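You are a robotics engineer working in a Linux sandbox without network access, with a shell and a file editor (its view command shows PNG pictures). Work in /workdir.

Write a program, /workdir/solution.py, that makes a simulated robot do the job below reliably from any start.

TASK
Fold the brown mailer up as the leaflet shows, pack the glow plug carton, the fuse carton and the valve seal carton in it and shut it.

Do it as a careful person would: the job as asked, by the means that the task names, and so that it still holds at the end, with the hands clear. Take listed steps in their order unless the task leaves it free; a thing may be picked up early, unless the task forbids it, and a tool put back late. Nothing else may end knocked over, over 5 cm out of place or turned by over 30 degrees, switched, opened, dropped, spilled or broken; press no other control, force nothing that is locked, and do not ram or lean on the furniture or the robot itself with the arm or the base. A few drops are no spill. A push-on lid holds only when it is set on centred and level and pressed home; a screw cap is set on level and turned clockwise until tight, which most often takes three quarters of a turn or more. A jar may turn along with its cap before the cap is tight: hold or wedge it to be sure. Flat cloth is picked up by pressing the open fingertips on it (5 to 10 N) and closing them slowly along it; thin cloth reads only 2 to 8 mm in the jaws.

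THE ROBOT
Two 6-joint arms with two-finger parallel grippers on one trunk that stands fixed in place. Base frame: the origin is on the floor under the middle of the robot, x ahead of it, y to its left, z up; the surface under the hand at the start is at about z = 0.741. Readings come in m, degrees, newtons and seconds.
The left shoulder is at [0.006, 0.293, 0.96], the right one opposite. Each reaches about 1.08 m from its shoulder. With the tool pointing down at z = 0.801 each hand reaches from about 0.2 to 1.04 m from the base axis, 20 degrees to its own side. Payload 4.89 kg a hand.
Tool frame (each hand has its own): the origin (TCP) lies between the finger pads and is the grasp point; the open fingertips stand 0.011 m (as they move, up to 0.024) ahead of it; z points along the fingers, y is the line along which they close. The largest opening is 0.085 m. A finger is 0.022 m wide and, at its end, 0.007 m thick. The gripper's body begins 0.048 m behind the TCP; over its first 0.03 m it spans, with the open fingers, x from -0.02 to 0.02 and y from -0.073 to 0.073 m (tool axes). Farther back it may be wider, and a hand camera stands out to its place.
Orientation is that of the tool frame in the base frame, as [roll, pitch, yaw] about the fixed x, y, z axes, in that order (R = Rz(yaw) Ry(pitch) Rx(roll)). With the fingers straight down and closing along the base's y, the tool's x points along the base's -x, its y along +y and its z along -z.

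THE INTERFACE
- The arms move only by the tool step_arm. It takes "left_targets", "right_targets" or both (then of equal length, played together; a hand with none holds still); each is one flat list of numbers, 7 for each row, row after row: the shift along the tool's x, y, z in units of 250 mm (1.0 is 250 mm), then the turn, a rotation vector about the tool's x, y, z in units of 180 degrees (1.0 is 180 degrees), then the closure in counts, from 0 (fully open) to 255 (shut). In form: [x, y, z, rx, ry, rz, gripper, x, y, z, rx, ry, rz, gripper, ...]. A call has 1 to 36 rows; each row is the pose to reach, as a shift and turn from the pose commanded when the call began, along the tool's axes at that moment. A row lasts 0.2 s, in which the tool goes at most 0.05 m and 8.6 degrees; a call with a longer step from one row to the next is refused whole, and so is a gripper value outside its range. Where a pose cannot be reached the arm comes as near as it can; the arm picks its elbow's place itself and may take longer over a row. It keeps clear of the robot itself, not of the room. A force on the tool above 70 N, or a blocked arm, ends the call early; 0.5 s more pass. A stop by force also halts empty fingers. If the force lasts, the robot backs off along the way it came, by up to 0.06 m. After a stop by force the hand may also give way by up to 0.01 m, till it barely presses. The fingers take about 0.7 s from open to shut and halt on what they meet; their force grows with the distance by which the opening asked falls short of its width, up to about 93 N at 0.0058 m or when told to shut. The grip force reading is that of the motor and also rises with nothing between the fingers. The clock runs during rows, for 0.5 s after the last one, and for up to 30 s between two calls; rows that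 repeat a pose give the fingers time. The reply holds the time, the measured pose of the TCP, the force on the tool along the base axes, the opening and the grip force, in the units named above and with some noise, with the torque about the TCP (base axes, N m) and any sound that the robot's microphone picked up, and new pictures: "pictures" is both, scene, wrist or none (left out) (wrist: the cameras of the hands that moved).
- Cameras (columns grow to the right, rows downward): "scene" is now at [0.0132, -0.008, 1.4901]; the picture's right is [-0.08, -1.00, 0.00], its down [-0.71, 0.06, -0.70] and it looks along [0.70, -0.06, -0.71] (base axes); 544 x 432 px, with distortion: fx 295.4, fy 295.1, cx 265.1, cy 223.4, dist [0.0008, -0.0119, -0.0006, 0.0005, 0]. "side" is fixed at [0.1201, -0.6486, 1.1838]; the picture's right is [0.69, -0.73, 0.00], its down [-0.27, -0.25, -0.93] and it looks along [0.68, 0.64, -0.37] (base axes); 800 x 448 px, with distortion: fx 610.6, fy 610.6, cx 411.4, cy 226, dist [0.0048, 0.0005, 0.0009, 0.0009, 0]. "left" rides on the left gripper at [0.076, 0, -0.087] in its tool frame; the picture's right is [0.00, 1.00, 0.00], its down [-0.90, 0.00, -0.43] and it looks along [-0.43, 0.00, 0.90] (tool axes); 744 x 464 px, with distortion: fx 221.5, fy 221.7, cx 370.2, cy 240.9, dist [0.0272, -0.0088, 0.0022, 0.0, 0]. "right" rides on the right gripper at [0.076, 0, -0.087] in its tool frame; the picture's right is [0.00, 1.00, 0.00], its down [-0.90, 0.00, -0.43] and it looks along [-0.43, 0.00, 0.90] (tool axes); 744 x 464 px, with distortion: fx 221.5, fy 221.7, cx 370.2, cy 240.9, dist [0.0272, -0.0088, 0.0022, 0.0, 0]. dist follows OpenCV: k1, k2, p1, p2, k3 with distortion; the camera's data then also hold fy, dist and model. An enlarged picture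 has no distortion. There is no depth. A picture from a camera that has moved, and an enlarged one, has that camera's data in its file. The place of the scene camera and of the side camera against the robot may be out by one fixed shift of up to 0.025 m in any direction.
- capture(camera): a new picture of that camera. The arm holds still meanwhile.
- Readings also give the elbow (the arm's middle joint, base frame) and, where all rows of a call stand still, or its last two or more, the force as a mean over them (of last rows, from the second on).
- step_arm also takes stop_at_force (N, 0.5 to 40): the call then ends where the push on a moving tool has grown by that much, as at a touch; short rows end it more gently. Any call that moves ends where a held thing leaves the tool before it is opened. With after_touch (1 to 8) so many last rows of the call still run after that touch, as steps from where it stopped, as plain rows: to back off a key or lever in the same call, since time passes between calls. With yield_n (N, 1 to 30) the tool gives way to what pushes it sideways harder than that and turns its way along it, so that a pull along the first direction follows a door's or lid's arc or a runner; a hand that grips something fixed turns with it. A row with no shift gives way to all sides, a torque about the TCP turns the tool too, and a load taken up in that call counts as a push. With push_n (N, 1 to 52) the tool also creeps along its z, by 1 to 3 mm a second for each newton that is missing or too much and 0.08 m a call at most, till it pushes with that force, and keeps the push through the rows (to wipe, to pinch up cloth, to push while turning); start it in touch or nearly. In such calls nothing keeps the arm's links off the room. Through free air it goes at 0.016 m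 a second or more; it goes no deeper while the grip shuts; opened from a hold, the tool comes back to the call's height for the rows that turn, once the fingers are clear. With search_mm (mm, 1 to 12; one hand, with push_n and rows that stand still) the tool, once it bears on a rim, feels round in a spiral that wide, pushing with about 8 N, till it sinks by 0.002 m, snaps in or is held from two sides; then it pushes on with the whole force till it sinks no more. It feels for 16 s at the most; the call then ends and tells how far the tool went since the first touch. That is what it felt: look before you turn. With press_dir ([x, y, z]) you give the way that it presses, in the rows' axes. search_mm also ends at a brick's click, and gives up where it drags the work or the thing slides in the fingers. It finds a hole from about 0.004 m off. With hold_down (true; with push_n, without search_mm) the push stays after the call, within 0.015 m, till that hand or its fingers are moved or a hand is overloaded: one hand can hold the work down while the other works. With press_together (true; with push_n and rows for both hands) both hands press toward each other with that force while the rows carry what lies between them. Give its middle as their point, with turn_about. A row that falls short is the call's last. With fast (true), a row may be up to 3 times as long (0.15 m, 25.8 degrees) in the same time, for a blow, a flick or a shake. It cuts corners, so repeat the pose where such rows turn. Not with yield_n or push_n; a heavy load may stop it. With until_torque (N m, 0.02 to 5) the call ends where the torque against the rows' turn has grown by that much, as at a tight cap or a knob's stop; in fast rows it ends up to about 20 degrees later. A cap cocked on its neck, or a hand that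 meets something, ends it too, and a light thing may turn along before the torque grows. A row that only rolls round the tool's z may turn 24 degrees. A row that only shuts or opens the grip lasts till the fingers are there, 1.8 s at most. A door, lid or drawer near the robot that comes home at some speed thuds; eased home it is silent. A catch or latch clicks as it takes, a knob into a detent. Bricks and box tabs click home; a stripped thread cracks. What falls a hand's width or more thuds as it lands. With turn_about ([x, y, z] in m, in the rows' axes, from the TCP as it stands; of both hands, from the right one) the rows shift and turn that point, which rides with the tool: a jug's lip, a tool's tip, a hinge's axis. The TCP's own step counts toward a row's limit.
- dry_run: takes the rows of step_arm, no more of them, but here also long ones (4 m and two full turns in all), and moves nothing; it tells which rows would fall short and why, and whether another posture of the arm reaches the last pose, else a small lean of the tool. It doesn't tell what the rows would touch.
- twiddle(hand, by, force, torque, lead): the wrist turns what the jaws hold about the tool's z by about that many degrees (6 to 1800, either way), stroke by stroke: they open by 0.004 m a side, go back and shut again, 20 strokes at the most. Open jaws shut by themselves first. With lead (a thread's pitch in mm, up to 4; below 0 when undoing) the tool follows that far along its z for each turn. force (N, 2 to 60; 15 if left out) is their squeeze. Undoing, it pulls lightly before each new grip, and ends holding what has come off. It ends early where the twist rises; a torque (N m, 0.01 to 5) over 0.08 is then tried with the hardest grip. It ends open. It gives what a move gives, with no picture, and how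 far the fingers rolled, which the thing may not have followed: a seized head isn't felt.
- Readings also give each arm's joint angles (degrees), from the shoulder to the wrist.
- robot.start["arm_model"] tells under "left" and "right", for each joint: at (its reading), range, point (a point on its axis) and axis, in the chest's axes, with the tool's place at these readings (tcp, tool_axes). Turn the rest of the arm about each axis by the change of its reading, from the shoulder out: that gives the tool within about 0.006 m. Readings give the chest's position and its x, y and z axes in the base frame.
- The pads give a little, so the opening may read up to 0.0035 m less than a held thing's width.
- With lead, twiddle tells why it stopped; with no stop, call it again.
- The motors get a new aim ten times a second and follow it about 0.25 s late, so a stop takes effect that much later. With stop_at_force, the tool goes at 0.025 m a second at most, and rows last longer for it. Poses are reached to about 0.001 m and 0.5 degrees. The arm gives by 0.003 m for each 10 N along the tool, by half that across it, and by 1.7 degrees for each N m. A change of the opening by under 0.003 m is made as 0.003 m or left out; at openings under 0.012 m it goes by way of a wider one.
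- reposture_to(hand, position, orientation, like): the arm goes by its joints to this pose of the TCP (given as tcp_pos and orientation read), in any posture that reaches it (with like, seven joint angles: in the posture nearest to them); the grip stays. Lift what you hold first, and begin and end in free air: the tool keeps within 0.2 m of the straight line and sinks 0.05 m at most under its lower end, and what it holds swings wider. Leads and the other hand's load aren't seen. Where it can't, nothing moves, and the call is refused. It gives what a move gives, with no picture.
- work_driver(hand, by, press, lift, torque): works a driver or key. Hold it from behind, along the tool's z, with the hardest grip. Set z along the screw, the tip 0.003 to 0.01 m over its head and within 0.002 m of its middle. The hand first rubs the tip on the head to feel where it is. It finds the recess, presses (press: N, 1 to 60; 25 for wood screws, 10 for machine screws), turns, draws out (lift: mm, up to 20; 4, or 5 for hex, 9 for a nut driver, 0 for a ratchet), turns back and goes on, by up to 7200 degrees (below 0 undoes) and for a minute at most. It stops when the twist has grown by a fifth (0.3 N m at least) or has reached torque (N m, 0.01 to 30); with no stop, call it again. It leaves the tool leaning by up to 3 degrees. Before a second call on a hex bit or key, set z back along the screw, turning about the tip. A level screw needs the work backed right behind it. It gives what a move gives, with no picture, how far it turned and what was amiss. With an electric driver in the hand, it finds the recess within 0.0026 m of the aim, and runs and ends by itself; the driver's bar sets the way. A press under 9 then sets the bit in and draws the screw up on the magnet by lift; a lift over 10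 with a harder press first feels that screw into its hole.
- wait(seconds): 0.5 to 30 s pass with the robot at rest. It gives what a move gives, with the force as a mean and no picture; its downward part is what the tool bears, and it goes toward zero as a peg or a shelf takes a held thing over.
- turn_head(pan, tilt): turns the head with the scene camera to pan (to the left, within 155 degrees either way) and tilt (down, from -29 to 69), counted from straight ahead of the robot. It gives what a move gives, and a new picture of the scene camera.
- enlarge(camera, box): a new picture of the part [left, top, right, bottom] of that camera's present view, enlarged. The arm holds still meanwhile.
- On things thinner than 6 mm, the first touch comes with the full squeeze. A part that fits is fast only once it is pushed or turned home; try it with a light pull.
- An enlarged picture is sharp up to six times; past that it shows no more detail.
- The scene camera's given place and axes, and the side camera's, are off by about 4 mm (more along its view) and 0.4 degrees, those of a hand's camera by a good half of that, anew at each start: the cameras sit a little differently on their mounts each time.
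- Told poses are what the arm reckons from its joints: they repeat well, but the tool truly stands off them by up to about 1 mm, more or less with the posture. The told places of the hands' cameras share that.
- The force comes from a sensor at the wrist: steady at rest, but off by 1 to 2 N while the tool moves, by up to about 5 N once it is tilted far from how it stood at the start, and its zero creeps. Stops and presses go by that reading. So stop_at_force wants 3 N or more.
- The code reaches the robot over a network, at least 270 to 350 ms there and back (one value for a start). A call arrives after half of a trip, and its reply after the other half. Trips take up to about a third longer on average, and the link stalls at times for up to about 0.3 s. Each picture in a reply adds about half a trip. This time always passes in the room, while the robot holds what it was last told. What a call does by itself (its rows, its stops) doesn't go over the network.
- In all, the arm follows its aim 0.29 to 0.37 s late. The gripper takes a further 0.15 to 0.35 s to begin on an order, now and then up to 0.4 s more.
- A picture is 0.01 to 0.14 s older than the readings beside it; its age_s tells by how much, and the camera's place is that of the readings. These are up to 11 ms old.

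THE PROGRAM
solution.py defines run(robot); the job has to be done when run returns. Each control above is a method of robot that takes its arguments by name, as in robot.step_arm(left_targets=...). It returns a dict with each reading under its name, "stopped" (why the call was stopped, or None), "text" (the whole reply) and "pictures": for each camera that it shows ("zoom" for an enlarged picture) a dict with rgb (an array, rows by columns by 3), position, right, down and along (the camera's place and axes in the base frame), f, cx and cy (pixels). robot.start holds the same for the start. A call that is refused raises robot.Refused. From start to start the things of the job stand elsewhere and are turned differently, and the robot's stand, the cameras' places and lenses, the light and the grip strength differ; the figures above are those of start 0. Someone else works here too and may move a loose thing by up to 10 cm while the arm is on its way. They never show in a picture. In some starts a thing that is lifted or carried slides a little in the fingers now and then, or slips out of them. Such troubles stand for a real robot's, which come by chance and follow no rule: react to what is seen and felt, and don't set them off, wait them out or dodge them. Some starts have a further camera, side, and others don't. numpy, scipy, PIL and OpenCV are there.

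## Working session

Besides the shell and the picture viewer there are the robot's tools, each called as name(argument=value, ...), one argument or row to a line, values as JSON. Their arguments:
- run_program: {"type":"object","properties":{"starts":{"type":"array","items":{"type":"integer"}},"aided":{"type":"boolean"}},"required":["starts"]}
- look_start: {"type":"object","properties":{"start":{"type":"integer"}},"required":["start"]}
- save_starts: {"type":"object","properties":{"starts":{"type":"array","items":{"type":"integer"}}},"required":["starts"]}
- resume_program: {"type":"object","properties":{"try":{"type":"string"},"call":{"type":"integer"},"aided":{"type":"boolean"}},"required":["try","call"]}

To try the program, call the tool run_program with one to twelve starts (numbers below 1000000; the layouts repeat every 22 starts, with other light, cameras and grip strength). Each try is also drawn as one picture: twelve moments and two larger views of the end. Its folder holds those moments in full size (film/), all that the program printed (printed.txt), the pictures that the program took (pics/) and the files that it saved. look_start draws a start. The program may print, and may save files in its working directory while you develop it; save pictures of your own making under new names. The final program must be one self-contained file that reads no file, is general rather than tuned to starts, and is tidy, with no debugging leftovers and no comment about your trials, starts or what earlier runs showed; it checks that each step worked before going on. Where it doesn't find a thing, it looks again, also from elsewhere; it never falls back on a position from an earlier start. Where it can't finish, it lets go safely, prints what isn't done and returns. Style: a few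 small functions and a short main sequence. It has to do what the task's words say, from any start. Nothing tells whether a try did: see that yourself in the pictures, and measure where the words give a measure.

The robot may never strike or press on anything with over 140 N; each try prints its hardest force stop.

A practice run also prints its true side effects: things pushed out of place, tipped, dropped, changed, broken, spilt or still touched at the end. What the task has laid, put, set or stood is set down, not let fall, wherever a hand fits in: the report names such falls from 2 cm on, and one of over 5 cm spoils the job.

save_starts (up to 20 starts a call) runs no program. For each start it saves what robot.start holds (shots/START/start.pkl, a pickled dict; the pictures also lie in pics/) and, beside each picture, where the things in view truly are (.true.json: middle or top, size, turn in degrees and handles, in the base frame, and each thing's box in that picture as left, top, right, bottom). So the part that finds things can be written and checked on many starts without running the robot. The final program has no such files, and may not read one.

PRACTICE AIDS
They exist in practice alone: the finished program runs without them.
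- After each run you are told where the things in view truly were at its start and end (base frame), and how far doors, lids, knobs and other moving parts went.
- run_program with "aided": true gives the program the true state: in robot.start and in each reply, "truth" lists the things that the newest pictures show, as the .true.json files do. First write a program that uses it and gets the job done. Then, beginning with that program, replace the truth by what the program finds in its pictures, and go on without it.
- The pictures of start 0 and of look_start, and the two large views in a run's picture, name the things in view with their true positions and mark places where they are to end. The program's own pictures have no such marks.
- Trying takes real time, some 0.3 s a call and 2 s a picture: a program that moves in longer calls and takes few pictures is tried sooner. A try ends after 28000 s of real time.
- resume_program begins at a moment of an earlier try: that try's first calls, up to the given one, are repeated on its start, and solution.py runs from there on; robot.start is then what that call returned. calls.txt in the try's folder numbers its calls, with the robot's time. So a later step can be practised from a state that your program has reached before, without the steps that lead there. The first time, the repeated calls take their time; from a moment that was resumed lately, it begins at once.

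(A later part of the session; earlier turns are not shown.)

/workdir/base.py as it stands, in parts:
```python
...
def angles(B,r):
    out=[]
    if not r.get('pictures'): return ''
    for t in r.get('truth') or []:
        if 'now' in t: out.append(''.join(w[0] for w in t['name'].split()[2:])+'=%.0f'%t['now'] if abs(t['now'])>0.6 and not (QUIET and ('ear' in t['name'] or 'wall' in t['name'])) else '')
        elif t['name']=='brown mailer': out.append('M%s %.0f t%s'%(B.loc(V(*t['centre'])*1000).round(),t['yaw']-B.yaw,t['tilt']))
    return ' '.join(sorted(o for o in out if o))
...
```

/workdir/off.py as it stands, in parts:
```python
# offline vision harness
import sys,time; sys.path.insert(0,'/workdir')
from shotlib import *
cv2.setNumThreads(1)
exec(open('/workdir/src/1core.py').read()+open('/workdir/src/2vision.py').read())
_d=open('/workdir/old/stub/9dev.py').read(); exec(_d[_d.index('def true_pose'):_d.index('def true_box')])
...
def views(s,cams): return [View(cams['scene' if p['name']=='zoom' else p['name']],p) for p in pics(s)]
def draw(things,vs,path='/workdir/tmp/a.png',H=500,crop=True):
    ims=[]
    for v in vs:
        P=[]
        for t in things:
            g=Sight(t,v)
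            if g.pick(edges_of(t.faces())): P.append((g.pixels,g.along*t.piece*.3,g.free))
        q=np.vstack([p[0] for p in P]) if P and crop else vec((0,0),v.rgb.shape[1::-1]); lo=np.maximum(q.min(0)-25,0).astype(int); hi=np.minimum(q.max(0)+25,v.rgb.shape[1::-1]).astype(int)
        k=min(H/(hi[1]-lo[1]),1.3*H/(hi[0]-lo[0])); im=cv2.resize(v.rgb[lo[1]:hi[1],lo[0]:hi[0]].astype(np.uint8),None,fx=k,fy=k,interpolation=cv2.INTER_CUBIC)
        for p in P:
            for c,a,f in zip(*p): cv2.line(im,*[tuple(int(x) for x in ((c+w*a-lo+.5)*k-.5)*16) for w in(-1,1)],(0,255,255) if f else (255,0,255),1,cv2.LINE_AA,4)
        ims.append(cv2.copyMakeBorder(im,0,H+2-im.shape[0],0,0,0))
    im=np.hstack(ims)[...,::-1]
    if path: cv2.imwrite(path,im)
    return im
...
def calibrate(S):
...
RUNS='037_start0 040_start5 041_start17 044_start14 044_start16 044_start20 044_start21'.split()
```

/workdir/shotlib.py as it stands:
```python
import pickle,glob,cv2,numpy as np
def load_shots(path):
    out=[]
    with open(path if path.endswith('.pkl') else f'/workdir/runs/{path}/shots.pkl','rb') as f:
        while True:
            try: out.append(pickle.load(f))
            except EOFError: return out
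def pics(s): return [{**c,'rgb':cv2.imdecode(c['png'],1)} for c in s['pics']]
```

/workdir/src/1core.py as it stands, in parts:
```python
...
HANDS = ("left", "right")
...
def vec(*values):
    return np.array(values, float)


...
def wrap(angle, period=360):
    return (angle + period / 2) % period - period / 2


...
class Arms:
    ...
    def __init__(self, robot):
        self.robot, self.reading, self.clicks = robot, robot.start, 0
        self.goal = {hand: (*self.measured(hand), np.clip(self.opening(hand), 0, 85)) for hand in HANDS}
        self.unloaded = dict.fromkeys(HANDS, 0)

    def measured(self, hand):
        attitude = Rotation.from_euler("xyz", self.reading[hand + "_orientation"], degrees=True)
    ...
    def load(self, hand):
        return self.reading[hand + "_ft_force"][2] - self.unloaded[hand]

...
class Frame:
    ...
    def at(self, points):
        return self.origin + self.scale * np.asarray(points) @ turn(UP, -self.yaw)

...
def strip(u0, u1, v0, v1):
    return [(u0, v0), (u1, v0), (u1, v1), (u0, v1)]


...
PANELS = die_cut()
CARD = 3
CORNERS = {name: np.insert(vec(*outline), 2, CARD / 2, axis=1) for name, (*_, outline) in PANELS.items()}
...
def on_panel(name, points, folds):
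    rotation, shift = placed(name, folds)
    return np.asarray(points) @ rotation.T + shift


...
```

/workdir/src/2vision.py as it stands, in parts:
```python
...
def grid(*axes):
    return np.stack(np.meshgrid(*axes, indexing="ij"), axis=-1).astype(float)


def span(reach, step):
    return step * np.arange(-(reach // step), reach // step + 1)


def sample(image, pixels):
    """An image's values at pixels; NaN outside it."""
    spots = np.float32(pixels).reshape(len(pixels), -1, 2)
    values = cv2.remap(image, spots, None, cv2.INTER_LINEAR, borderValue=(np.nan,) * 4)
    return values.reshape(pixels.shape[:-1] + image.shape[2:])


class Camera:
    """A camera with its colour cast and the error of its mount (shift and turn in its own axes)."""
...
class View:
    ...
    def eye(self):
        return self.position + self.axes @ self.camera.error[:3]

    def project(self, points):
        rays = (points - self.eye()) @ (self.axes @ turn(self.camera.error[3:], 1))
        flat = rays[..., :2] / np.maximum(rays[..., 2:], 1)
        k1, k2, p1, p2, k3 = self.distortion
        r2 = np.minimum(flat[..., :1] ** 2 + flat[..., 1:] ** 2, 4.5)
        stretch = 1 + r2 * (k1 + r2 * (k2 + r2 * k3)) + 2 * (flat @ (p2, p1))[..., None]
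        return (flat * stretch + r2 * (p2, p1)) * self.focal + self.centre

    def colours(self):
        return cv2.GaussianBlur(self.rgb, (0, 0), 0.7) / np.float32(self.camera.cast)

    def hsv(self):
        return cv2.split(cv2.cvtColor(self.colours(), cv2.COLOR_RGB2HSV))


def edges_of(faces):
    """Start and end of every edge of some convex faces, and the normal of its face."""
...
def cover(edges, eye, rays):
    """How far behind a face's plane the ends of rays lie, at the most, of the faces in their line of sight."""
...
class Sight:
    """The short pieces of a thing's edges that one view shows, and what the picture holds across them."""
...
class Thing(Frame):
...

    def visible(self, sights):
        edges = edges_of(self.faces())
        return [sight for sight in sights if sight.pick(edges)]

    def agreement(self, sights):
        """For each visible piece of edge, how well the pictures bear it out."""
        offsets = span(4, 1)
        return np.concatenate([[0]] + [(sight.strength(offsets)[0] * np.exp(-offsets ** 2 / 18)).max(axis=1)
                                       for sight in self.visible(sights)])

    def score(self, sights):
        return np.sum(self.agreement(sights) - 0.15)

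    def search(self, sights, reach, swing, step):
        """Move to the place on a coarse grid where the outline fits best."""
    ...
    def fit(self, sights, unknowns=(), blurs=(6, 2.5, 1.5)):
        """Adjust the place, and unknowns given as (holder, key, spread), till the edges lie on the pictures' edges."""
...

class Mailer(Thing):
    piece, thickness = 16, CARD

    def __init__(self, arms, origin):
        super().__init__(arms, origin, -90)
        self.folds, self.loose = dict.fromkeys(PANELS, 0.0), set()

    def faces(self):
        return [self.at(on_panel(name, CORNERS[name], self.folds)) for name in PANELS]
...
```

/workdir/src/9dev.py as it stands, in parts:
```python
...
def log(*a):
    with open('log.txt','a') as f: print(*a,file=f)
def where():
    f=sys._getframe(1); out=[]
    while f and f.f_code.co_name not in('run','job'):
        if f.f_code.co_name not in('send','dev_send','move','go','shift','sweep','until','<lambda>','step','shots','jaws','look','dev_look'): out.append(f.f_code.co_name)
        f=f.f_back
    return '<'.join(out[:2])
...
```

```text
truly, at the end (base frame, m): brown mailer middle [0.735, 0.075, 0.734], turned -86.0 degrees; glow plug carton middle [0.943, 0.32, 0.741], turned -5.0 degrees; brown mailer inside top [0.739, 0.076, 0.735], turned -86.0 degrees; fuse carton middle [0.864, -0.173, 0.741], turned 132.0 degrees; valve seal carton middle [0.694, -0.278, 0.741], turned 106.0 degrees; brown mailer left inner wall middle [0.721, 0.283, 0.734], turned to -0.0 degrees (shut 90.0, open 0.0); brown mailer right inner wall middle [0.749, -0.132, 0.734], turned to -0.0 degrees (shut 90.0, open 0.0); brown mailer left wall top middle [0.723, 0.246, 0.734], turned to -0.0 degrees (shut 90.0, open 0.0); brown mailer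 right wall top middle [0.746, -0.095, 0.734], turned to -0.0 degrees (shut 90.0, open 0.0); brown mailer left outer wall middle [0.726, 0.208, 0.734], turned to 0.0 degrees (shut 90.0, open 0.0); brown mailer right front ear middle [0.653, -0.05, 0.734], turned to 0.0 degrees (shut 90.0, open 0.0); brown mailer right outer wall middle [0.744, -0.057, 0.734], turned to 0.0 degrees (shut 90.0, open 0.0); brown mailer left front ear middle [0.637, 0.189, 0.734], turned to 0.0 degrees (shut 90.0, open 0.0); brown mailer left back ear middle [0.816, 0.201, 0.734], turned to 0.0 degrees (shut 90.0, open 0.0); brown mailer right back ear middle [0.832, -0.038, 0.734], turned to 0.0 degrees (shut 90.0, open 0.0); brown mailer front wall middle [0.644, 0.069, 0.734], turned to 0.0 degrees (shut 90.0, open 0.0)
truly, parts that move: brown mailer left inner wall turns from 90 (shut) to 0 (open) degrees: 0 at the start, 0 to 0 on the way, -0 at the end; brown mailer left wall top turns from 90 (shut) to 0 (open) degrees: 0 at the start, 0 to 0 on the way, -0 at the end; brown mailer right inner wall turns from 90 (shut) to 0 (open) degrees: 0 at the start, 0 to 0 on the way, -0 at the end; brown mailer right front ear turns from 90 (shut) to 0 (open) degrees: -0 at the start, -0 to -0 on the way, 0 at the end; brown mailer left outer wall turns from 90 (shut) to 0 (open) degrees: -0 at the start, -0 to -0 on the way, 0 at the end; brown mailer right wall top turns from 90 (shut) to 0 (open) degrees: 0 at the start, 0 to 0 on the way, -0 at the end; brown mailer left front ear turns from 90 (shut) to 0 (open) degrees: -0 at the start, -0 to -0 on the way, 0 at the end; brown mailer right outer wall turns from 90 (shut) to 0 (open) degrees: -0 at the start, -0 to -0 on the way, 0 at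 the end

start 117: the program ran to its end; ended at 49 s after 30 calls; force stops 0; side effects: none; picture: runs/059_start117/film.png
truly, at the start (base frame, m): brown mailer middle [0.756, 0.078, 0.735], turned -116.0 degrees; glow plug carton middle [0.684, 0.424, 0.743], turned 146.0 degrees; brown mailer inside top [0.76, 0.076, 0.736], turned -116.0 degrees; fuse carton middle [0.923, -0.281, 0.741], turned -173.0 degrees; valve seal carton middle [0.717, -0.209, 0.742], turned 163.0 degrees; brown mailer right inner wall middle [0.664, -0.109, 0.735], turned to 0.0 degrees (shut 90.0, open 0.0); brown mailer front wall middle [0.675, 0.118, 0.735], turned to 0.0 degrees (shut 90.0, open 0.0); brown mailer right wall top middle [0.681, -0.075, 0.735], turned to 0.0 degrees (shut 90.0, open 0.0); brown mailer right back ear middle [0.783, -0.07, 0.735], turned to 0.0 degrees (shut 90.0, open 0.0); brown mailer left front ear middle [0.729, 0.225, 0.735], turned to -0.0 degrees (shut 90.0, open 0.0); brown mailer right outer wall middle [0.697, -0.042, 0.735], turned to -0.0 degrees (shut 90.0, open 0.0); brown mailer right front ear middle [0.623, 0.01, 0.735], turned to -0.0 degrees (shut 90.0, open 0.0); brown mailer right lid wing middle [0.868, -0.103, 0.735], turned to 0.0 degrees (shut 90.0, open 0.0); brown mailer left outer wall middle [0.815, 0.197, 0.735], turned to -0.0 degrees (shut 90.0, open 0.0); brown mailer left wall top middle [0.832, 0.231, 0.735], turned to 0.0 degrees (shut 90.0, open 0.0); brown mailer back wall middle [0.838, 0.037, 0.735], turned to -0.0 degrees (shut 90.0, open 0.0)
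truly, at the end (base frame, m): brown mailer middle [0.756, 0.078, 0.735], turned -116.0 degrees; glow plug carton middle [0.684, 0.424, 0.743], turned 146.0 degrees; brown mailer inside top [0.76, 0.076, 0.736], turned -116.0 degrees; fuse carton middle [0.923, -0.281, 0.741], turned -173.0 degrees; valve seal carton middle [0.717, -0.209, 0.742], turned 163.0 degrees; brown mailer right inner wall middle [0.664, -0.109, 0.735], turned to 0.0 degrees (shut 90.0, open 0.0); brown mailer right wall top middle [0.681, -0.075, 0.735], turned to 0.0 degrees (shut 90.0, open 0.0); brown mailer left front ear middle [0.729, 0.225, 0.735], turned to -0.0 degrees (shut 90.0, open 0.0); brown mailer right back ear middle [0.783, -0.07, 0.735], turned to 0.0 degrees (shut 90.0, open 0.0); brown mailer right outer wall middle [0.697, -0.042, 0.735], turned to -0.0 degrees (shut 90.0, open 0.0); brown mailer left inner wall middle [0.848, 0.264, 0.735], turned to 0.0 degrees (shut 90.0, open 0.0); brown mailer left wall top middle [0.832, 0.231, 0.735], turned to 0.0 degrees (shut 90.0, open 0.0); brown mailer right lid wing middle [0.868, -0.103, 0.735], turned to 0.0 degrees (shut 90.0, open 0.0); brown mailer left outer wall middle [0.815, 0.197, 0.735], turned to -0.0 degrees (shut 90.0, open 0.0); brown mailer right front ear middle [0.623, 0.01, 0.735], turned to 0.0 degrees (shut 90.0, open 0.0); brown mailer front wall middle [0.675, 0.118, 0.735], turned to 0.0 degrees (shut 90.0, open 0.0)
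truly, parts that move: brown mailer right inner wall turns from 90 (shut) to 0 (open) degrees: 0 at the start, 0 to 0 on the way, 0 at the end; brown mailer front wall turns from 90 (shut) to 0 (open) degrees: 0 at the start, 0 to 0 on the way, 0 at the end; brown mailer right wall top turns from 90 (shut) to 0 (open) degrees: 0 at the start, 0 to 0 on the way, 0 at the end; brown mailer right back ear turns from 90 (shut) to 0 (open) degrees: 0 at the start, 0 to 0 on the way, 0 at the end; brown mailer left front ear turns from 90 (shut) to 0 (open) degrees: -0 at the start, -0 to -0 on the way, -0 at the end; brown mailer right outer wall turns from 90 (shut) to 0 (open) degrees: -0 at the start, -0 to -0 on the way, -0 at the end; brown mailer right front ear turns from 90 (shut) to 0 (open) degrees: -0 at the start, -0 to -0 on the way, 0 at the end; brown mailer right lid wing turns from 90 (shut) to 0 (open) degrees: 0 at the start, 0 to 0 on the way, 0 at the end

start 118: the program ran to its end; ended at 54 s after 30 calls; force stops 0; side effects: none; picture: runs/059_start118/film.png
truly, at the start (base frame, m): brown mailer middle [0.771, 0.041, 0.739], turned -57.0 degrees; glow plug carton middle [0.874, 0.371, 0.747], turned 159.0 degrees; brown mailer inside top [0.775, 0.043, 0.74], turned -57.0 degrees; fuse carton middle [0.964, -0.242, 0.746], turned 166.0 degrees; valve seal carton middle [0.785, -0.269, 0.746], turned -87.0 degrees; brown mailer left inner wall middle [0.658, 0.216, 0.739], turned to 0.0 degrees (shut 90.0, open 0.0); brown mailer left wall top middle [0.678, 0.184, 0.739], turned to 0.0 degrees (shut 90.0, open 0.0); brown mailer left back ear middle [0.781, 0.191, 0.739], turned to 0.0 degrees (shut 90.0, open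 0.0); brown mailer left outer wall middle [0.699, 0.153, 0.739], turned to -0.0 degrees (shut 90.0, open 0.0); brown mailer left lid wing middle [0.861, 0.234, 0.739], turned to 0.0 degrees (shut 90.0, open 0.0); brown mailer left front ear middle [0.631, 0.093, 0.739], turned to -0.0 degrees (shut 90.0, open 0.0); brown mailer right front ear middle [0.762, -0.108, 0.739], turned to -0.0 degrees (shut 90.0, open 0.0); brown mailer front wall middle [0.695, -0.008, 0.739], turned to 0.0 degrees (shut 90.0, open 0.0); brown mailer back wall middle [0.848, 0.091, 0.739], turned to -0.0 degrees (shut 90.0, open 0.0); brown mailer lid middle [0.922, 0.14, 0.739], turned to -0.0 degrees (shut 90.0, open 0.0); brown mailer right outer wall middle [0.844, -0.07, 0.739], turned to -0.0 degrees (shut 90.0, open 0.0)
truly, at the end (base frame, m): brown mailer middle [0.771, 0.041, 0.739], turned -57.0 degrees; glow plug carton middle [0.874, 0.371, 0.747], turned 159.0 degrees; brown mailer inside top [0.775, 0.043, 0.74], turned -57.0 degrees; fuse carton middle [0.964, -0.242, 0.746], turned 166.0 degrees; valve seal carton middle [0.785, -0.269, 0.746], turned -87.0 degrees; brown mailer left inner wall middle [0.658, 0.216, 0.739], turned to -0.0 degrees (shut 90.0, open 0.0); brown mailer right front ear middle [0.762, -0.108, 0.739], turned to 0.0 degrees (shut 90.0, open 0.0); brown mailer left wall top middle [0.678, 0.184, 0.739], turned to -0.0 degrees (shut 90.0, open 0.0); brown mailer left back ear middle [0.781, 0.191, 0.739], turned to 0.0 degrees (shut 90.0, open 0.0); brown mailer left outer wall middle [0.699, 0.153, 0.739], turned to -0.0 degrees (shut 90.0, open 0.0); brown mailer left lid wing middle [0.861, 0.234, 0.739], turned to 0.0 degrees (shut 90.0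, open 0.0); brown mailer right inner wall middle [0.885, -0.133, 0.739], turned to 0.0 degrees (shut 90.0, open 0.0); brown mailer right wall top middle [0.864, -0.102, 0.739], turned to -0.0 degrees (shut 90.0, open 0.0); brown mailer right outer wall middle [0.844, -0.07, 0.739], turned to -0.0 degrees (shut 90.0, open 0.0); brown mailer front wall middle [0.695, -0.008, 0.739], turned to 0.0 degrees (shut 90.0, open 0.0); brown mailer left front ear middle [0.631, 0.093, 0.739], turned to 0.0 degrees (shut 90.0, open 0.0)
truly, parts that move: brown mailer left inner wall turns from 90 (shut) to 0 (open) degrees: 0 at the start, 0 to 0 on the way, -0 at the end; brown mailer left wall top turns from 90 (shut) to 0 (open) degrees: 0 at the start, 0 to 0 on the way, -0 at the end; brown mailer left back ear turns from 90 (shut) to 0 (open) degrees: 0 at the start, 0 to 0 on the way, 0 at the end; brown mailer left outer wall turns from 90 (shut) to 0 (open) degrees: -0 at the start, -0 to -0 on the way, -0 at the end; brown mailer left lid wing turns from 90 (shut) to 0 (open) degrees: 0 at the start, 0 to 0 on the way, 0 at the end; brown mailer left front ear turns from 90 (shut) to 0 (open) degrees: -0 at the start, -0 to -0 on the way, 0 at the end; brown mailer right front ear turns from 90 (shut) to 0 (open) degrees: -0 at the start, -0 to -0 on the way, 0 at the end; brown mailer front wall turns from 90 (shut) to 0 (open) degrees: 0 at the start, 0 to 0 on the way, 0 at the end

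start 119: the program ran to its end; ended at 50 s after 29 calls; force stops 0; side effects: none; picture: runs/059_start119/film.png
truly, at the start (base frame, m): brown mailer middle [0.763, 0.03, 0.745], turned -69.0 degrees; glow plug carton middle [0.782, 0.334, 0.753], turned -111.0 degrees; brown mailer inside top [0.767, 0.032, 0.747], turned -69.0 degrees; fuse carton middle [0.778, -0.27, 0.751], turned 5.0 degrees; valve seal carton middle [0.893, -0.313, 0.752], turned 113.0 degrees; brown mailer left inner wall middle [0.69, 0.225, 0.745], turned to 0.0 degrees (shut 90.0, open 0.0); brown mailer left wall top middle [0.703, 0.19, 0.745], turned to 0.0 degrees (shut 90.0, open 0.0); brown mailer left outer wall middle [0.716, 0.155, 0.745], turned to -0.0 degrees (shut 90.0, open 0.0); brown mailer left front ear middle [0.637, 0.111, 0.745], turned to -0.0 degrees (shut 90.0, open 0.0); brown mailer left back ear middle [0.805, 0.175, 0.745], turned to 0.0 degrees (shut 90.0, open 0.0); brown mailer left lid wing middle [0.892, 0.2, 0.745], turned to 0.0 degrees (shut 90.0, open 0.0); brown mailer right front ear middle [0.722, -0.114, 0.745], turned to -0.0 degrees (shut 90.0, open 0.0); brown mailer front wall middle [0.679, -0.002, 0.745], turned to 0.0 degrees (shut 90.0, open 0.0); brown mailer back wall middle [0.849, 0.063, 0.745], turned to -0.0 degrees (shut 90.0, open 0.0); brown mailer right inner wall middle [0.837, -0.164, 0.745], turned to 0.0 degrees (shut 90.0, open 0.0); brown mailer right wall top middle [0.824, -0.129, 0.745], turned to 0.0 degrees (shut 90.0, open 0.0)
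truly, at the end (base frame, m): brown mailer middle [0.764, 0.03, 0.745], turned -69.0 degrees; glow plug carton middle [0.782, 0.334, 0.753], turned -111.0 degrees; brown mailer inside top [0.767, 0.032, 0.747], turned -69.0 degrees; fuse carton middle [0.778, -0.27, 0.751], turned 5.0 degrees; valve seal carton middle [0.893, -0.313, 0.752], turned 113.0 degrees; brown mailer left inner wall middle [0.69, 0.225, 0.745], turned to -0.0 degrees (shut 90.0, open 0.0); brown mailer left wall top middle [0.703, 0.19, 0.745], turned to -0.0 degrees (shut 90.0, open 0.0); brown mailer right front ear middle [0.723, -0.114, 0.745], turned to 0.0 degrees (shut 90.0, open 0.0); brown mailer left outer wall middle [0.717, 0.155, 0.745], turned to 0.0 degrees (shut 90.0, open 0.0); brown mailer right inner wall middle [0.838, -0.164, 0.745], turned to -0.0 degrees (shut 90.0, open 0.0); brown mailer left back ear middle [0.805, 0.174, 0.745], turned to 0.0 degrees (shut 90.0, open 0.0); brown mailer right wall top middle [0.824, -0.129, 0.745], turned to -0.0 degrees (shut 90.0, open 0.0); brown mailer right outer wall middle [0.811, -0.094, 0.745], turned to 0.0 degrees (shut 90.0, open 0.0); brown mailer left front ear middle [0.637, 0.111, 0.745], turned to 0.0 degrees (shut 90.0, open 0.0); brown mailer left lid wing middle [0.892, 0.2, 0.745], turned to 0.0 degrees (shut 90.0, open 0.0); brown mailer front wall middle [0.679, -0.002, 0.745], turned to 0.0 degrees (shut 90.0, open 0.0)
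truly, parts that move: brown mailer left inner wall turns from 90 (shut) to 0 (open) degrees: 0 at the start, 0 to 0 on the way, -0 at the end; brown mailer left wall top turns from 90 (shut) to 0 (open) degrees: 0 at the start, 0 to 0 on the way, -0 at the end; brown mailer left outer wall turns from 90 (shut) to 0 (open) degrees: -0 at the start, -0 to -0 on the way, 0 at the end; brown mailer left front ear turns from 90 (shut) to 0 (open) degrees: -0 at the start, -0 to -0 on the way, 0 at the end; brown mailer left back ear turns from 90 (shut) to 0 (open) degrees: 0 at the start, 0 to 0 on the way, 0 at the end; brown mailer left lid wing turns from 90 (shut) to 0 (open) degrees: 0 at the start, 0 to 0 on the way, 0 at the end; brown mailer right front ear turns from 90 (shut) to 0 (open) degrees: -0 at the start, -0 to -0 on the way, 0 at the end; brown mailer front wall turns from 90 (shut) to 0 (open) degrees: 0 at the start, 0 to 0 on the way, 0 at the end

start 120: the program ran to its end; ended at 50 s after 29 calls; force stops 0; side effects: none; picture: runs/059_start120/film.png
truly, at the start (base frame, m): brown mailer middle [0.727, 0.068, 0.74], turned -63.0 degrees; glow plug carton middle [0.723, 0.413, 0.748], turned 40.0 degrees; brown mailer inside top [0.731, 0.07, 0.741], turned -63.0 degrees; fuse carton middle [0.731, -0.212, 0.746], turned -33.0 degrees; valve seal carton middle [0.914, -0.19, 0.747], turned -142.0 degrees; brown mailer left inner wall middle [0.631, 0.252, 0.74], turned to 0.0 degrees (shut 90.0, open 0.0); brown mailer left wall top middle [0.648, 0.219, 0.74], turned to 0.0 degrees (shut 90.0, open 0.0); brown mailer left outer wall middle [0.666, 0.186, 0.74], turned to -0.0 degrees (shut 90.0, open 0.0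); brown mailer right front ear middle [0.703, -0.08, 0.74], turned to -0.0 degrees (shut 90.0, open 0.0); brown mailer left front ear middle [0.592, 0.133, 0.74], turned to -0.0 degrees (shut 90.0, open 0.0); brown mailer left back ear middle [0.751, 0.216, 0.74], turned to 0.0 degrees (shut 90.0, open 0.0); brown mailer right inner wall middle [0.823, -0.117, 0.74], turned to 0.0 degrees (shut 90.0, open 0.0); brown mailer right wall top middle [0.806, -0.084, 0.74], turned to 0.0 degrees (shut 90.0, open 0.0); brown mailer right outer wall middle [0.788, -0.05, 0.74], turned to -0.0 degrees (shut 90.0, open 0.0); brown mailer left lid wing middle [0.835, 0.251, 0.74], turned to 0.0 degrees (shut 90.0, open 0.0); brown mailer front wall middle [0.646, 0.026, 0.74], turned to 0.0 degrees (shut 90.0, open 0.0)
truly, at the end (base frame, m): brown mailer middle [0.727, 0.068, 0.74], turned -63.0 degrees; glow plug carton middle [0.723, 0.413, 0.748], turned 40.0 degrees; brown mailer inside top [0.731, 0.07, 0.741], turned -63.0 degrees; fuse carton middle [0.731, -0.212, 0.746], turned -33.0 degrees; valve seal carton middle [0.914, -0.19, 0.747], turned -142.0 degrees; brown mailer left inner wall middle [0.631, 0.252, 0.74], turned to 0.0 degrees (shut 90.0, open 0.0); brown mailer left wall top middle [0.648, 0.219, 0.74], turned to 0.0 degrees (shut 90.0, open 0.0); brown mailer right front ear middle [0.703, -0.08, 0.74], turned to -0.0 degrees (shut 90.0, open 0.0); brown mailer left back ear middle [0.751, 0.216, 0.74], turned to 0.0 degrees (shut 90.0, open 0.0); brown mailer left outer wall middle [0.666, 0.186, 0.74], turned to -0.0 degrees (shut 90.0, open 0.0); brown mailer right inner wall middle [0.823, -0.117, 0.74], turned to 0.0 degrees (shut 90.0, open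 0.0); brown mailer right wall top middle [0.806, -0.084, 0.74], turned to 0.0 degrees (shut 90.0, open 0.0); brown mailer left lid wing middle [0.835, 0.251, 0.74], turned to 0.0 degrees (shut 90.0, open 0.0); brown mailer right outer wall middle [0.788, -0.05, 0.74], turned to -0.0 degrees (shut 90.0, open 0.0); brown mailer left front ear middle [0.592, 0.133, 0.74], turned to 0.0 degrees (shut 90.0, open 0.0); brown mailer front wall middle [0.646, 0.026, 0.74], turned to 0.0 degrees (shut 90.0, open 0.0)
truly, parts that move: brown mailer left inner wall turns from 90 (shut) to 0 (open) degrees: 0 at the start, 0 to 0 on the way, 0 at the end; brown mailer left wall top turns from 90 (shut) to 0 (open) degrees: 0 at the start, 0 to 0 on the way, 0 at the end; brown mailer left outer wall turns from 90 (shut) to 0 (open) degrees: -0 at the start, -0 to -0 on the way, -0 at the end; brown mailer right front ear turns from 90 (shut) to 0 (open) degrees: -0 at the start, -0 to -0 on the way, -0 at the end; brown mailer left front ear turns from 90 (shut) to 0 (open) degrees: -0 at the start, -0 to -0 on the way, 0 at the end; brown mailer left back ear turns from 90 (shut) to 0 (open) degrees: 0 at the start, 0 to 0 on the way, 0 at the end; brown mailer right inner wall turns from 90 (shut) to 0 (open) degrees: 0 at the start, 0 to 0 on the way, 0 at the end; brown mailer right wall top turns from 90 (shut) to 0 (open) degrees: 0 at the start, 0 to 0 on the way, 0 at the end

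start 121: the program ran to its end; ended at 53 s after 29 calls; force stops 0; side effects: none; picture: runs/059_start121/film.png
truly, at the start (base frame, m): brown mailer middle [0.723, 0.068, 0.749], turned -90.0 degrees; glow plug carton middle [0.931, 0.284, 0.757], turned 4.0 degrees; brown mailer inside top [0.727, 0.068, 0.75], turned -90.0 degrees; fuse carton middle [0.776, -0.338, 0.755], turned -60.0 degrees; valve seal carton middle [0.628, -0.256, 0.756], turned -49.0 degrees; brown mailer left front ear middle [0.634, 0.189, 0.749], turned to -0.0 degrees (shut 90.0, open 0.0); brown mailer left inner wall middle [0.724, 0.276, 0.749], turned to 0.0 degrees (shut 90.0, open 0.0); brown mailer left wall top middle [0.723, 0.239, 0.749], turned to 0.0 degrees (shut 90.0, open 0.0); brown mailer left outer wall middle [0.723, 0.201, 0.749], turned to -0.0 degrees (shut 90.0, open 0.0); brown mailer left back ear middle [0.813, 0.188, 0.749], turned to 0.0 degrees (shut 90.0, open 0.0); brown mailer front wall middle [0.632, 0.068, 0.749], turned to 0.0 degrees (shut 90.0, open 0.0); brown mailer right inner wall middle [0.722, -0.14, 0.749], turned to 0.0 degrees (shut 90.0, open 0.0); brown mailer right wall top middle [0.722, -0.103, 0.749], turned to 0.0 degrees (shut 90.0, open 0.0); brown mailer right front ear middle [0.632, -0.052, 0.749], turned to -0.0 degrees (shut 90.0, open 0.0); brown mailer right outer wall middle [0.722, -0.065, 0.749], turned to -0.0 degrees (shut 90.0, open 0.0); brown mailer back wall middle [0.814, 0.068, 0.749], turned to -0.0 degrees (shut 90.0, open 0.0)
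truly, at the end (base frame, m): brown mailer middle [0.723, 0.068, 0.749], turned -90.0 degrees; glow plug carton middle [0.931, 0.284, 0.757], turned 4.0 degrees; brown mailer inside top [0.727, 0.068, 0.75], turned -90.0 degrees; fuse carton middle [0.776, -0.338, 0.755], turned -60.0 degrees; valve seal carton middle [0.628, -0.256, 0.756], turned -49.0 degrees; brown mailer right inner wall middle [0.722, -0.14, 0.749], turned to 0.0 degrees (shut 90.0, open 0.0); brown mailer left inner wall middle [0.724, 0.276, 0.749], turned to 0.0 degrees (shut 90.0, open 0.0); brown mailer right wall top middle [0.722, -0.103, 0.749], turned to 0.0 degrees (shut 90.0, open 0.0); brown mailer left wall top middle [0.723, 0.239, 0.749], turned to 0.0 degrees (shut 90.0, open 0.0); brown mailer right outer wall middle [0.722, -0.065, 0.749], turned to -0.0 degrees (shut 90.0, open 0.0); brown mailer left outer wall middle [0.723, 0.201, 0.749], turned to -0.0 degrees (shut 90.0, open 0.0); brown mailer left front ear middle [0.634, 0.189, 0.749], turned to -0.0 degrees (shut 90.0, open 0.0); brown mailer right front ear middle [0.632, -0.052, 0.749], turned to -0.0 degrees (shut 90.0, open 0.0); brown mailer right back ear middle [0.812, -0.053, 0.749], turned to 0.0 degrees (shut 90.0, open 0.0); brown mailer left back ear middle [0.813, 0.188, 0.749], turned to 0.0 degrees (shut 90.0, open 0.0); brown mailer front wall middle [0.632, 0.068, 0.749], turned to 0.0 degrees (shut 90.0, open 0.0)
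truly, parts that move: brown mailer left front ear turns from 90 (shut) to 0 (open) degrees: -0 at the start, -0 to -0 on the way, -0 at the end; brown mailer left inner wall turns from 90 (shut) to 0 (open) degrees: 0 at the start, 0 to 0 on the way, 0 at the end; brown mailer left wall top turns from 90 (shut) to 0 (open) degrees: 0 at the start, 0 to 0 on the way, 0 at the end; brown mailer left outer wall turns from 90 (shut) to 0 (open) degrees: -0 at the start, -0 to -0 on the way, -0 at the end; brown mailer left back ear turns from 90 (shut) to 0 (open) degrees: 0 at the start, 0 to 0 on the way, 0 at the end; brown mailer front wall turns from 90 (shut) to 0 (open) degrees: 0 at the start, 0 to 0 on the way, 0 at the end; brown mailer right inner wall turns from 90 (shut) to 0 (open) degrees: 0 at the start, 0 to 0 on the way, 0 at the end; brown mailer right wall top turns from 90 (shut) to 0 (open) degrees: 0 at the start, 0 to 0 on the way, 0 at the end

start 122: the program ran to its end; ended at 55 s after 29 calls; force stops 0; side effects: none; picture: runs/059_start122/film.png
truly, at the start (base frame, m): brown mailer middle [0.759, -0.114, 0.737], turned -104.0 degrees; glow plug carton middle [0.75, 0.249, 0.744], turned -100.0 degrees; brown mailer inside top [0.762, -0.115, 0.738], turned -104.0 degrees; fuse carton middle [0.71, -0.464, 0.743], turned 113.0 degrees; valve seal carton middle [0.843, -0.417, 0.744], turned 62.0 degrees; brown mailer right inner wall middle [0.707, -0.316, 0.737], turned to 0.0 degrees (shut 90.0, open 0.0); brown mailer right wall top middle [0.716, -0.28, 0.737], turned to 0.0 degrees (shut 90.0, open 0.0); brown mailer right outer wall middle [0.726, -0.243, 0.737], turned to -0.0 degrees (shut 90.0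, open 0.0); brown mailer right front ear middle [0.642, -0.209, 0.737], turned to -0.0 degrees (shut 90.0, open 0.0); brown mailer left front ear middle [0.701, 0.024, 0.737], turned to -0.0 degrees (shut 90.0, open 0.0); brown mailer right back ear middle [0.816, -0.253, 0.737], turned to 0.0 degrees (shut 90.0, open 0.0); brown mailer front wall middle [0.671, -0.092, 0.737], turned to 0.0 degrees (shut 90.0, open 0.0); brown mailer left outer wall middle [0.791, 0.014, 0.737], turned to -0.0 degrees (shut 90.0, open 0.0); brown mailer left wall top middle [0.801, 0.051, 0.737], turned to 0.0 degrees (shut 90.0, open 0.0); brown mailer left inner wall middle [0.81, 0.087, 0.737], turned to 0.0 degrees (shut 90.0, open 0.0); brown mailer right lid wing middle [0.906, -0.268, 0.737], turned to 0.0 degrees (shut 90.0, open 0.0)
truly, at the end (base frame, m): brown mailer middle [0.759, -0.114, 0.737], turned -104.0 degrees; glow plug carton middle [0.707, 0.324, 0.744], turned -101.0 degrees; brown mailer inside top [0.762, -0.115, 0.738], turned -104.0 degrees; fuse carton middle [0.71, -0.464, 0.743], turned 113.0 degrees; valve seal carton middle [0.843, -0.417, 0.744], turned 62.0 degrees; brown mailer right inner wall middle [0.707, -0.316, 0.737], turned to 0.0 degrees (shut 90.0, open 0.0); brown mailer right wall top middle [0.716, -0.28, 0.737], turned to 0.0 degrees (shut 90.0, open 0.0); brown mailer left inner wall middle [0.81, 0.087, 0.737], turned to 0.0 degrees (shut 90.0, open 0.0); brown mailer left front ear middle [0.701, 0.024, 0.737], turned to -0.0 degrees (shut 90.0, open 0.0); brown mailer left wall top middle [0.801, 0.051, 0.737], turned to 0.0 degrees (shut 90.0, open 0.0); brown mailer right outer wall middle [0.726, -0.243, 0.737], turned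 to -0.0 degrees (shut 90.0, open 0.0); brown mailer left outer wall middle [0.791, 0.014, 0.737], turned to -0.0 degrees (shut 90.0, open 0.0); brown mailer right back ear middle [0.816, -0.253, 0.737], turned to 0.0 degrees (shut 90.0, open 0.0); brown mailer right front ear middle [0.642, -0.209, 0.737], turned to -0.0 degrees (shut 90.0, open 0.0); brown mailer right lid wing middle [0.906, -0.268, 0.737], turned to 0.0 degrees (shut 90.0, open 0.0); brown mailer left back ear middle [0.875, -0.02, 0.737], turned to 0.0 degrees (shut 90.0, open 0.0)
truly, parts that move: brown mailer right inner wall turns from 90 (shut) to 0 (open) degrees: 0 at the start, 0 to 0 on the way, 0 at the end; brown mailer right wall top turns from 90 (shut) to 0 (open) degrees: 0 at the start, 0 to 0 on the way, 0 at the end; brown mailer right outer wall turns from 90 (shut) to 0 (open) degrees: -0 at the start, -0 to -0 on the way, -0 at the end; brown mailer right front ear turns from 90 (shut) to 0 (open) degrees: -0 at the start, -0 to -0 on the way, -0 at the end; brown mailer left front ear turns from 90 (shut) to 0 (open) degrees: -0 at the start, -0 to -0 on the way, -0 at the end; brown mailer right back ear turns from 90 (shut) to 0 (open) degrees: 0 at the start, 0 to 0 on the way, 0 at the end; brown mailer front wall turns from 90 (shut) to 0 (open) degrees: 0 at the start, 0 to 0 on the way, 0 at the end; brown mailer left outer wall turns from 90 (shut) to 0 (open) degrees: -0 at the start, -0 to -0 on the way, -0 at the end
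```

```bash
cd /workdir; cat >> off.py <<'E'
import os
NEW=sorted(d for d in os.listdir('/workdir/runs') if d.startswith('059_'))
E
cat > tmp/v6.py <<'E'
import sys; sys.path.insert(0,'/workdir')
from off import *
import pickle
ims=[]; C={}
for r in RUNS+NEW:
    S=load_shots(r); box,cams,vs,msg=calibrate(S); print(r[9:],msg.split(' [')[1].split(']')[0],'|',msg[msg.index('calib')+6:msg.index('calib')+52]); C[r]=(vars(box),{n:vars(c) for n,c in cams.items()})
    P=grid(np.arange(1500,400,-8),np.arange(900,-900,-8),[box.origin[2]])[:,:,0]
    m=[np.nan_to_num(sample(v.colours(),v.project(P))) for v in vs[-2:]]; im=np.where(P[...,1:2]>0,m[0],m[1]); ims.append(im)
pickle.dump(C,open('tmp/calib.pkl','wb'))
ims+=[0*im]*(-len(ims)%7); cv2.imwrite('tmp/a.png',np.vstack([np.hstack(ims[i:i+7]) for i in range(0,len(ims),7)])[...,::-1])
E
python3 tmp/v6.py | tail -12
```

```text
110 10.  -1.  -0.3 | [ 2.3 -0.7 -0.2] z-0.3 scale 0.9998 q0.82 [17.
111 10.   8.  -1.1 | [-0.1  1.1 -0.5] z-1.0 scale 1.0008 q0.77 [-5.
112  3.   2.  -1.5 | [ 1.  -0.1  0. ] z0.6 scale 0.9969 q0.82 [-18.
113 -4.  -7.   2.9 | [0.9 0.2 0.3] z-0.1 scale 1.0030 q0.83 [26.2  
114 11.   5.  -1.7 | [-0.   0.3 -0.1] z-1.1 scale 0.9974 q0.79 [ 0.
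116 -7.  -3.   1.2 | [ 0.   0.2 -0. ] z-0.3 scale 1.0015 q0.83 [-8.
117 -4.  -6.   1.3 | [-0.   0.1  0. ] z-0.4 scale 0.9971 q0.82 [-9.
118  5.  -5.   2.2 | [-0.1  0.7  0.2] z-0.2 scale 0.9987 q0.75 [10.
119  1.   6.  -0.7 | [ 1.3  0.3 -0. ] z0.1 scale 0.9963 q0.84 [-11.
120  1.   4.  -2.4 | [-0.1  0.1  0. ] z-0.3 scale 0.9985 q0.76 [-15
121 5.  4.  0.2 | [-1.   0.3 -0.1] z-0.3 scale 0.9993 q0.84 [-8.
122 -7.  -6.  -0.6 | [ 0.8 -0.2  0.2] z0.3 scale 0.9987 q0.84 [ 6.7[ WARN:0@52.309] global loadsave.cpp:1063 imwrite_ Unsupported depth image for selected encoder is fallbacked to CV_8U.
```

View /workdir/tmp/a.png

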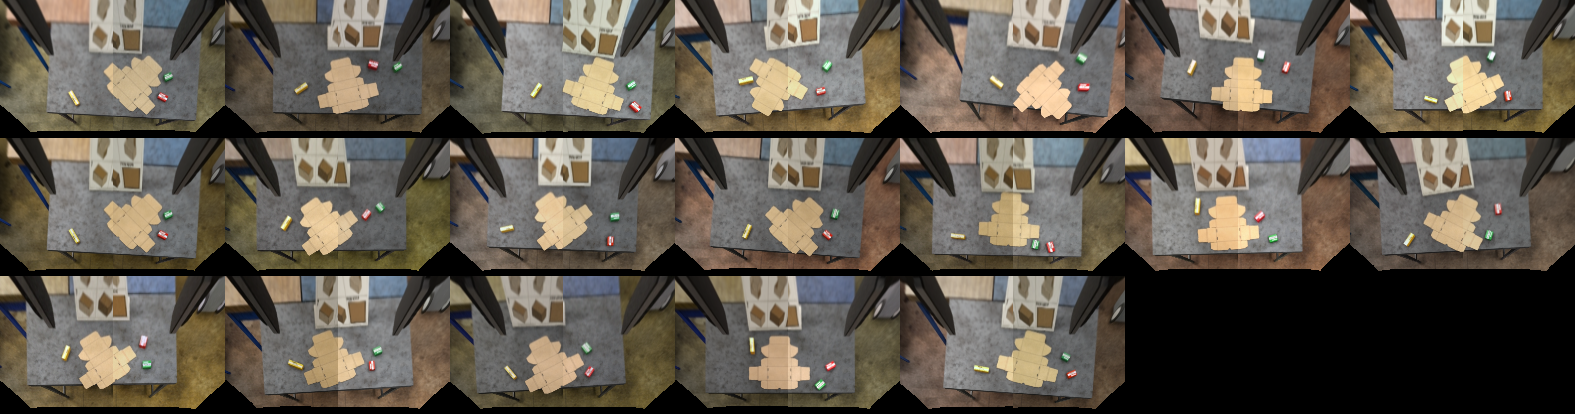

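```bash
cd /workdir; tail -5 runs/059_start122/log.txt | cut -c1-200; python3 - <<'E'
p='src/1core.py'; s=open(p).read()
s=s.replace('''        self.unloaded = dict.fromkeys(HANDS, 0)
''','''        self.unloaded = dict.fromkeys(HANDS, 0)
        self.cameras = {name: Camera(self, name) for name in ("scene", *HANDS)}
''')
open(p,'w').write(s)
p='src/2vision.py'; s=open(p).read()
s=s.replace('''    def hsv(self):
        return cv2.split(cv2.cvtColor(self.colours(), cv2.COLOR_RGB2HSV))
''','''    def balance(self, points):
        """Take the camera's colour cast from points that lie mostly on the grey table."""
        colours = sample(self.rgb, self.project(points)).reshape(-1, 3)
        tints = colours[colours.mean(axis=1) > 45]
        tints /= tints.mean(axis=1, keepdims=True)
        warmth = tints[:, 0] - tints[:, 2]
        self.camera.cast = np.median(tints[warmth < np.percentile(warmth, 60)], axis=0)
''')
s=s.replace('''    def visible(self, sights):''','''    def sights(self, views):
        return [Sight(self, view) for view in views]

    def visible(self, sights):''')
s=s[:s.index('class Mailer(Thing)')].rstrip('\n')+'''

    def relocate(self, sights, centre, *coarse_grid):
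        """Fit from the known place and after a search round a centre, and keep the better result."""
        rival = copy.copy(self)
        rival.origin, rival.shape = vec(*centre), copy.copy(self.shape)
        rival.search(sights, *coarse_grid)
        for thing in (self, rival):
            thing.fit(sights, thing.unknowns())
        if rival.score(sights) > self.score(sights) + 2:
            vars(self).update(vars(rival))


class Table(Thing):
    """The table top; its origin is the middle of the near edge and its shape is (width, depth)."""
    piece, thickness, shape = 30, 0, vec(1200, 700)

    def faces(self):
        return [self.at(np.insert(strip(-0.5, 0.5, 0, 1) * self.shape, 2, 0, axis=1))]

    def mask(self, view):
        red, green, blue = cv2.split(view.colours())
        return np.clip(1.3 - 8 * np.abs(red - blue) / (green + 30), 0, 1) * np.clip(green / 25 - 1.4, 0, 1)

    def find(self, views):
        sights = self.sights(views)
        self.search(sights, 240, 15, 20)
        self.shape = self.shape.copy()
        self.fit(sights, [(self.shape, k, 30) for k in (0, 1)], blurs=(20, 10, 5, 2))
        return self.agreement(sights).mean()

    def spots(self, margin, depth, step):
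        return self.at(grid(span(self.shape[0] / 2 - margin, step), np.arange(margin, depth, step), [0])[:, :, 0])


CARTONS = {"valve seal": (140, (50, 62, 17), -1), "fuse": (2, (45, 70, 16), 1), "glow plug": (48, (30, 106, 18), 0)}


class Carton(Thing):
    """A carton with its hue, its shape (width, length, height) and the side of the mailer where it goes."""
    piece, thickness = 8, 0

    def __init__(self, table, name):
        super().__init__(table.arms, table.origin, table.yaw)
        self.name, (self.hue, self.usual, self.side) = name, CARTONS[name]
        self.shape = vec(*self.usual)

    def faces(self):
        foot, top = (self.at(np.insert(strip(-0.5, 0.5, -0.5, 0.5), 2, z, axis=1) * self.shape) for z in (0, 1))
        return [top] + [vec(foot[k - 1], foot[k], top[k], top[k - 1]) for k in range(4)]

    def unknowns(self):
        return []

    def tint(self, view):
        hue, saturation, value = cv2.split(cv2.cvtColor(view.colours(), cv2.COLOR_RGB2HSV))
        return (np.clip(3 - np.abs(wrap(hue - self.hue)) / 7, 0, 1) * np.clip(5 * saturation - 1.2, 0, 1)
                * np.clip(value / 25 - 0.6, 0, 1))

    def mask(self, view):
        return np.maximum(self.tint(view), np.clip(view.colours().min(axis=2) / 30 - 5.5, 0, 1))

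    def find(self, views, spots, in_sight):
        """Find the carton by its colour among a grid of spots, given which of them each view shows."""
        evidence = sum(np.nan_to_num(sample(self.tint(view), view.project(spots + (0, 0, 12)))) * shown
                       for view, shown in zip(views, in_sight))
        evidence = cv2.GaussianBlur(evidence, (0, 0), 4)
        self.relocate(self.sights(views), spots.reshape(-1, 3)[evidence.argmax()], 36, 90, 4)
        return evidence.max()

    def look(self, hand):
        return self.measure(self.sights([self.arms.cameras[hand].view()]))

    def measure(self, sights):
        self.relocate(sights, self.origin, 21, 90, 3)
        self.fit(sights, [(self.shape, k, 0.07 * size) for k, size in enumerate(self.usual)])
        return self.agreement(sights).mean()


class Mailer(Thing):
    """The mailer; its shape holds the angle of each panel's crease."""
    piece, thickness = 16, CARD

    def __init__(self, arms, origin):
        super().__init__(arms, origin, -90)
        self.shape, self.loose = dict.fromkeys(PANELS, 0.0), set()

    folds = property(lambda self: self.shape)

    def faces(self):
        return [self.at(on_panel(name, CORNERS[name], self.folds)) for name in PANELS]

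    def unknowns(self):
        return [(self.folds, name, 5) for name in sorted(self.loose)]

    def mask(self, view):
        red, _, blue = cv2.split(view.colours())
        return np.clip(7 * (red - blue) / (red + 30) - 0.3, 0, 1)

    def scan(self, sights, name):
        """Try a crease at all its angles."""
        expected, scores = self.folds[name], {}
        for angle in range(-8, 112, 4):
            self.folds[name] = angle
            scores[angle] = self.score(sights) - min(abs(angle - expected) / 15, 1.5)
        self.folds[name] = max(scores, key=scores.get)
        return scores

    def follow(self, views, *creases):
        sights = self.sights(views)
        self.relocate(sights, self.origin, 110, 20, 8)
        for name in creases:
            self.scan(sights, name)
        self.fit(sights, self.unknowns(), blurs=(3, 1.5))
        return self.agreement(sights).mean()
'''
open(p,'w').write(s)
E
cat >> off.py <<'E'
import pickle
def calibrated(r,C=pickle.load(open('/workdir/tmp/calib.pkl','rb'))):
    b,c=C[r]; box=Mailer(None,b['origin']); box.yaw=b['yaw']; box.scale=b['scale']; cams={n:Camera(None,n) for n in c}
    for n in c: vars(cams[n]).update(c[n])
    return box,cams
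def cerr(c,T):
    t=T.get(c.name+' carton')
    if t is None: return 'no truth'
    return vec(*(c.origin[:2]-vec(*t['centre'][:2])*1000),wrap(c.yaw-t['yaw']+90,180),*(c.shape-vec(*t['size'])[[1,0,2]]*1000))
E
cat > tmp/v7.py <<'E'
import sys; sys.path.insert(0,'/workdir')
from off import *
import re
for r in RUNS+NEW:
    S=load_shots(r); box,cams=calibrated(r); vs=views(S[3],cams); t=Table(None,(610,0,box.origin[2]),-90); t0=time.time(); q=t.find(vs)
    e=[float(x) for x in re.findall(r'\(([-\d.e]+)\)',[l for l in open(f'runs/{r}/log.txt') if l.startswith('edge')][0])]
    k=-np.tan(np.radians(t.yaw+90)); x0=t.origin[0]-k*t.origin[1]
    print(r[9:],t.origin[:2],t.shape,f'q{q:.2f} dx {x0-e[1]:.1f} dk {np.degrees(k-e[2]):.1f} {time.time()-t0:.1f}s',end=' ')
    spots=t.spots(0,440,5); E=edges_of(box.faces()); ins=[np.isinf(cover(E,v.eye(),spots.reshape(-1,3)+(0,0,12)-v.eye())).reshape(spots.shape[:2]) for v in vs]
    for n in CARTONS:
        c=Carton(t,n); ev=c.find(vs,spots,ins); print(f'{ev:.1f}',cerr(c,S[3]['truth'])[:3].round().astype(int),end=' ')
    print()
draw([t],vs,crop=False,H=450)
E
python3 tmp/v7.py
```

```text
24 41s  | r [345.9  35.2  59.7] F[0 0 0] w84.9 g0
26 46s park | r [273.7  18.4 220.1] F[ 1 -1  0] w85.2 g0
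27 50s  | l [-349.3  -99.5   59.5] F[-1  0  0] w85.2 g0
   carton glow plug [-411.3 -159.4   -0.3] 93 [ 32. 112.  18.] tilt 0
29 55s park | l [-249.  -115.7  219.9] F[0 0 0] w85.2 g0
0 [575.8 -65.5] [1200.9  719.3] q0.59 dx 1.6 dk 0.1 0.2s 1.2 [3 1 1] 1.5 [ 1 -1  0] 1.2 [-2  2  0] 
5 [599.1 -73.2] [1192.2  726.2] q0.56 dx -0.1 dk -0.0 0.2s 0.7 [1 5 1] 1.8 [0 1 1] 1.7 [0 0 0] 
17 [ 582.2 -103.3] [1195.6  708.1] q0.60 dx -3.7 dk -0.1 0.2s 1.2 [ 0  2 -2] 1.0 [ 0 -2 -2] 1.4 [-4  2  0] 
14 [622.  -20.1] [1203.2  735.1] q0.52 dx -6.4 dk 0.7 0.2s 1.1 [ 3 -2 -1] 1.4 [ 3 -1  1] 1.5 [ 3 -2  0] 
16 [ 636.9 -164.3] [1193.4  728.4] q0.51 dx -1.6 dk -0.2 0.2s 1.4 [-3  2 -4] 1.7 [-2  4 -2] 1.2 [-1 -2  0] 
20 [663.3  27.8] [1196.4  730.5] q0.52 dx 0.3 dk 0.1 0.2s 0.8 [ 0 -1  2] 1.3 [-1 -1 -1] 1.6 [ 1 -1  0] 
21 [631.8 -39.3] [1195.9  728.7] q0.54 dx -0.3 dk -0.1 0.2s 0.8 [-1  0 -2] 1.5 [ 1  0 -1] 1.0 [ 1  3 -1] 
110 [577.1 -66.4] [1198.   714.1] q0.63 dx -1.2 dk -0.0 0.2s 1.0 [ 3  1 -1] 1.4 [3 0 0] 1.1 [-2  0  0] 
111 [609.7  52.2] [1199.7  731.2] q0.53 dx -0.0 dk -0.1 0.2s 1.3 [ 1 -2  2] 1.4 [ 1 -1 -2] 1.9 [2 2 0] 
112 [615.   12.4] [1196.   729.4] q0.57 dx 0.6 dk 0.1 0.2s 1.4 [1 0 1] 1.5 [ 2 -1 -2] 1.5 [-1  2  0] 
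113 [593.5  26.6] [1203.5  733.5] q0.60 dx 0.4 dk 0.1 0.2s 1.2 [ 1  1 -1] 1.6 [ 2 -1  2] 1.7 [0 3 0] 
114 [567.2  50.7] [1197.5  729.9] q0.59 dx -0.8 dk -0.0 0.2s 0.9 [0 0 0] 1.5 [-3 -2  0] 1.2 [ 2  1 -1] 
116 [582.9  82.3] [1200.4  711.9] q0.59 dx -2.1 dk 0.0 0.2s 1.2 [-1  0  0] 1.6 [0 0 0] 1.5 [-2  0 -1] 
117 [603.1  51.5] [1194.3  708.4] q0.55 dx -1.1 dk 0.1 0.2s 1.2 [1 0 0] 1.6 [-1  2  2] 1.7 [ 2 -1  0] 
118 [641.3  87. ] [1197.7  727.7] q0.54 dx -2.4 dk 0.0 0.2s 1.2 [ 0  0 -1] 1.5 [-3  2  3] 1.8 [3 0 0] 
119 [593.   -8.7] [1195.8  729.8] q0.60 dx -0.5 dk -0.1 0.2s 1.3 [-1  1  1] 1.4 [ 3  1 -3] 1.4 [-1 -4  1] 
120 [606.5  92.4] [1195.9  727.2] q0.56 dx 1.6 dk 0.1 0.2s 1.0 [-4  0  1] 1.3 [-1  1 -1] 1.2 [-1  0  1] 
121 [571.1  63.6] [1199.1  726.9] q0.58 dx 1.1 dk 0.2 0.2s 1.1 [  8  -4 -89] 1.4 [-1  1  1] 1.5 [0 1 0] 
122 [568.5 -37.2] [1199.2  732.1] q0.63 dx -3.9 dk -0.1 0.2s 1.3 [ 3 -2  2] 1.5 [1 0 0] 1.2 [ 0 -2  0] 
```

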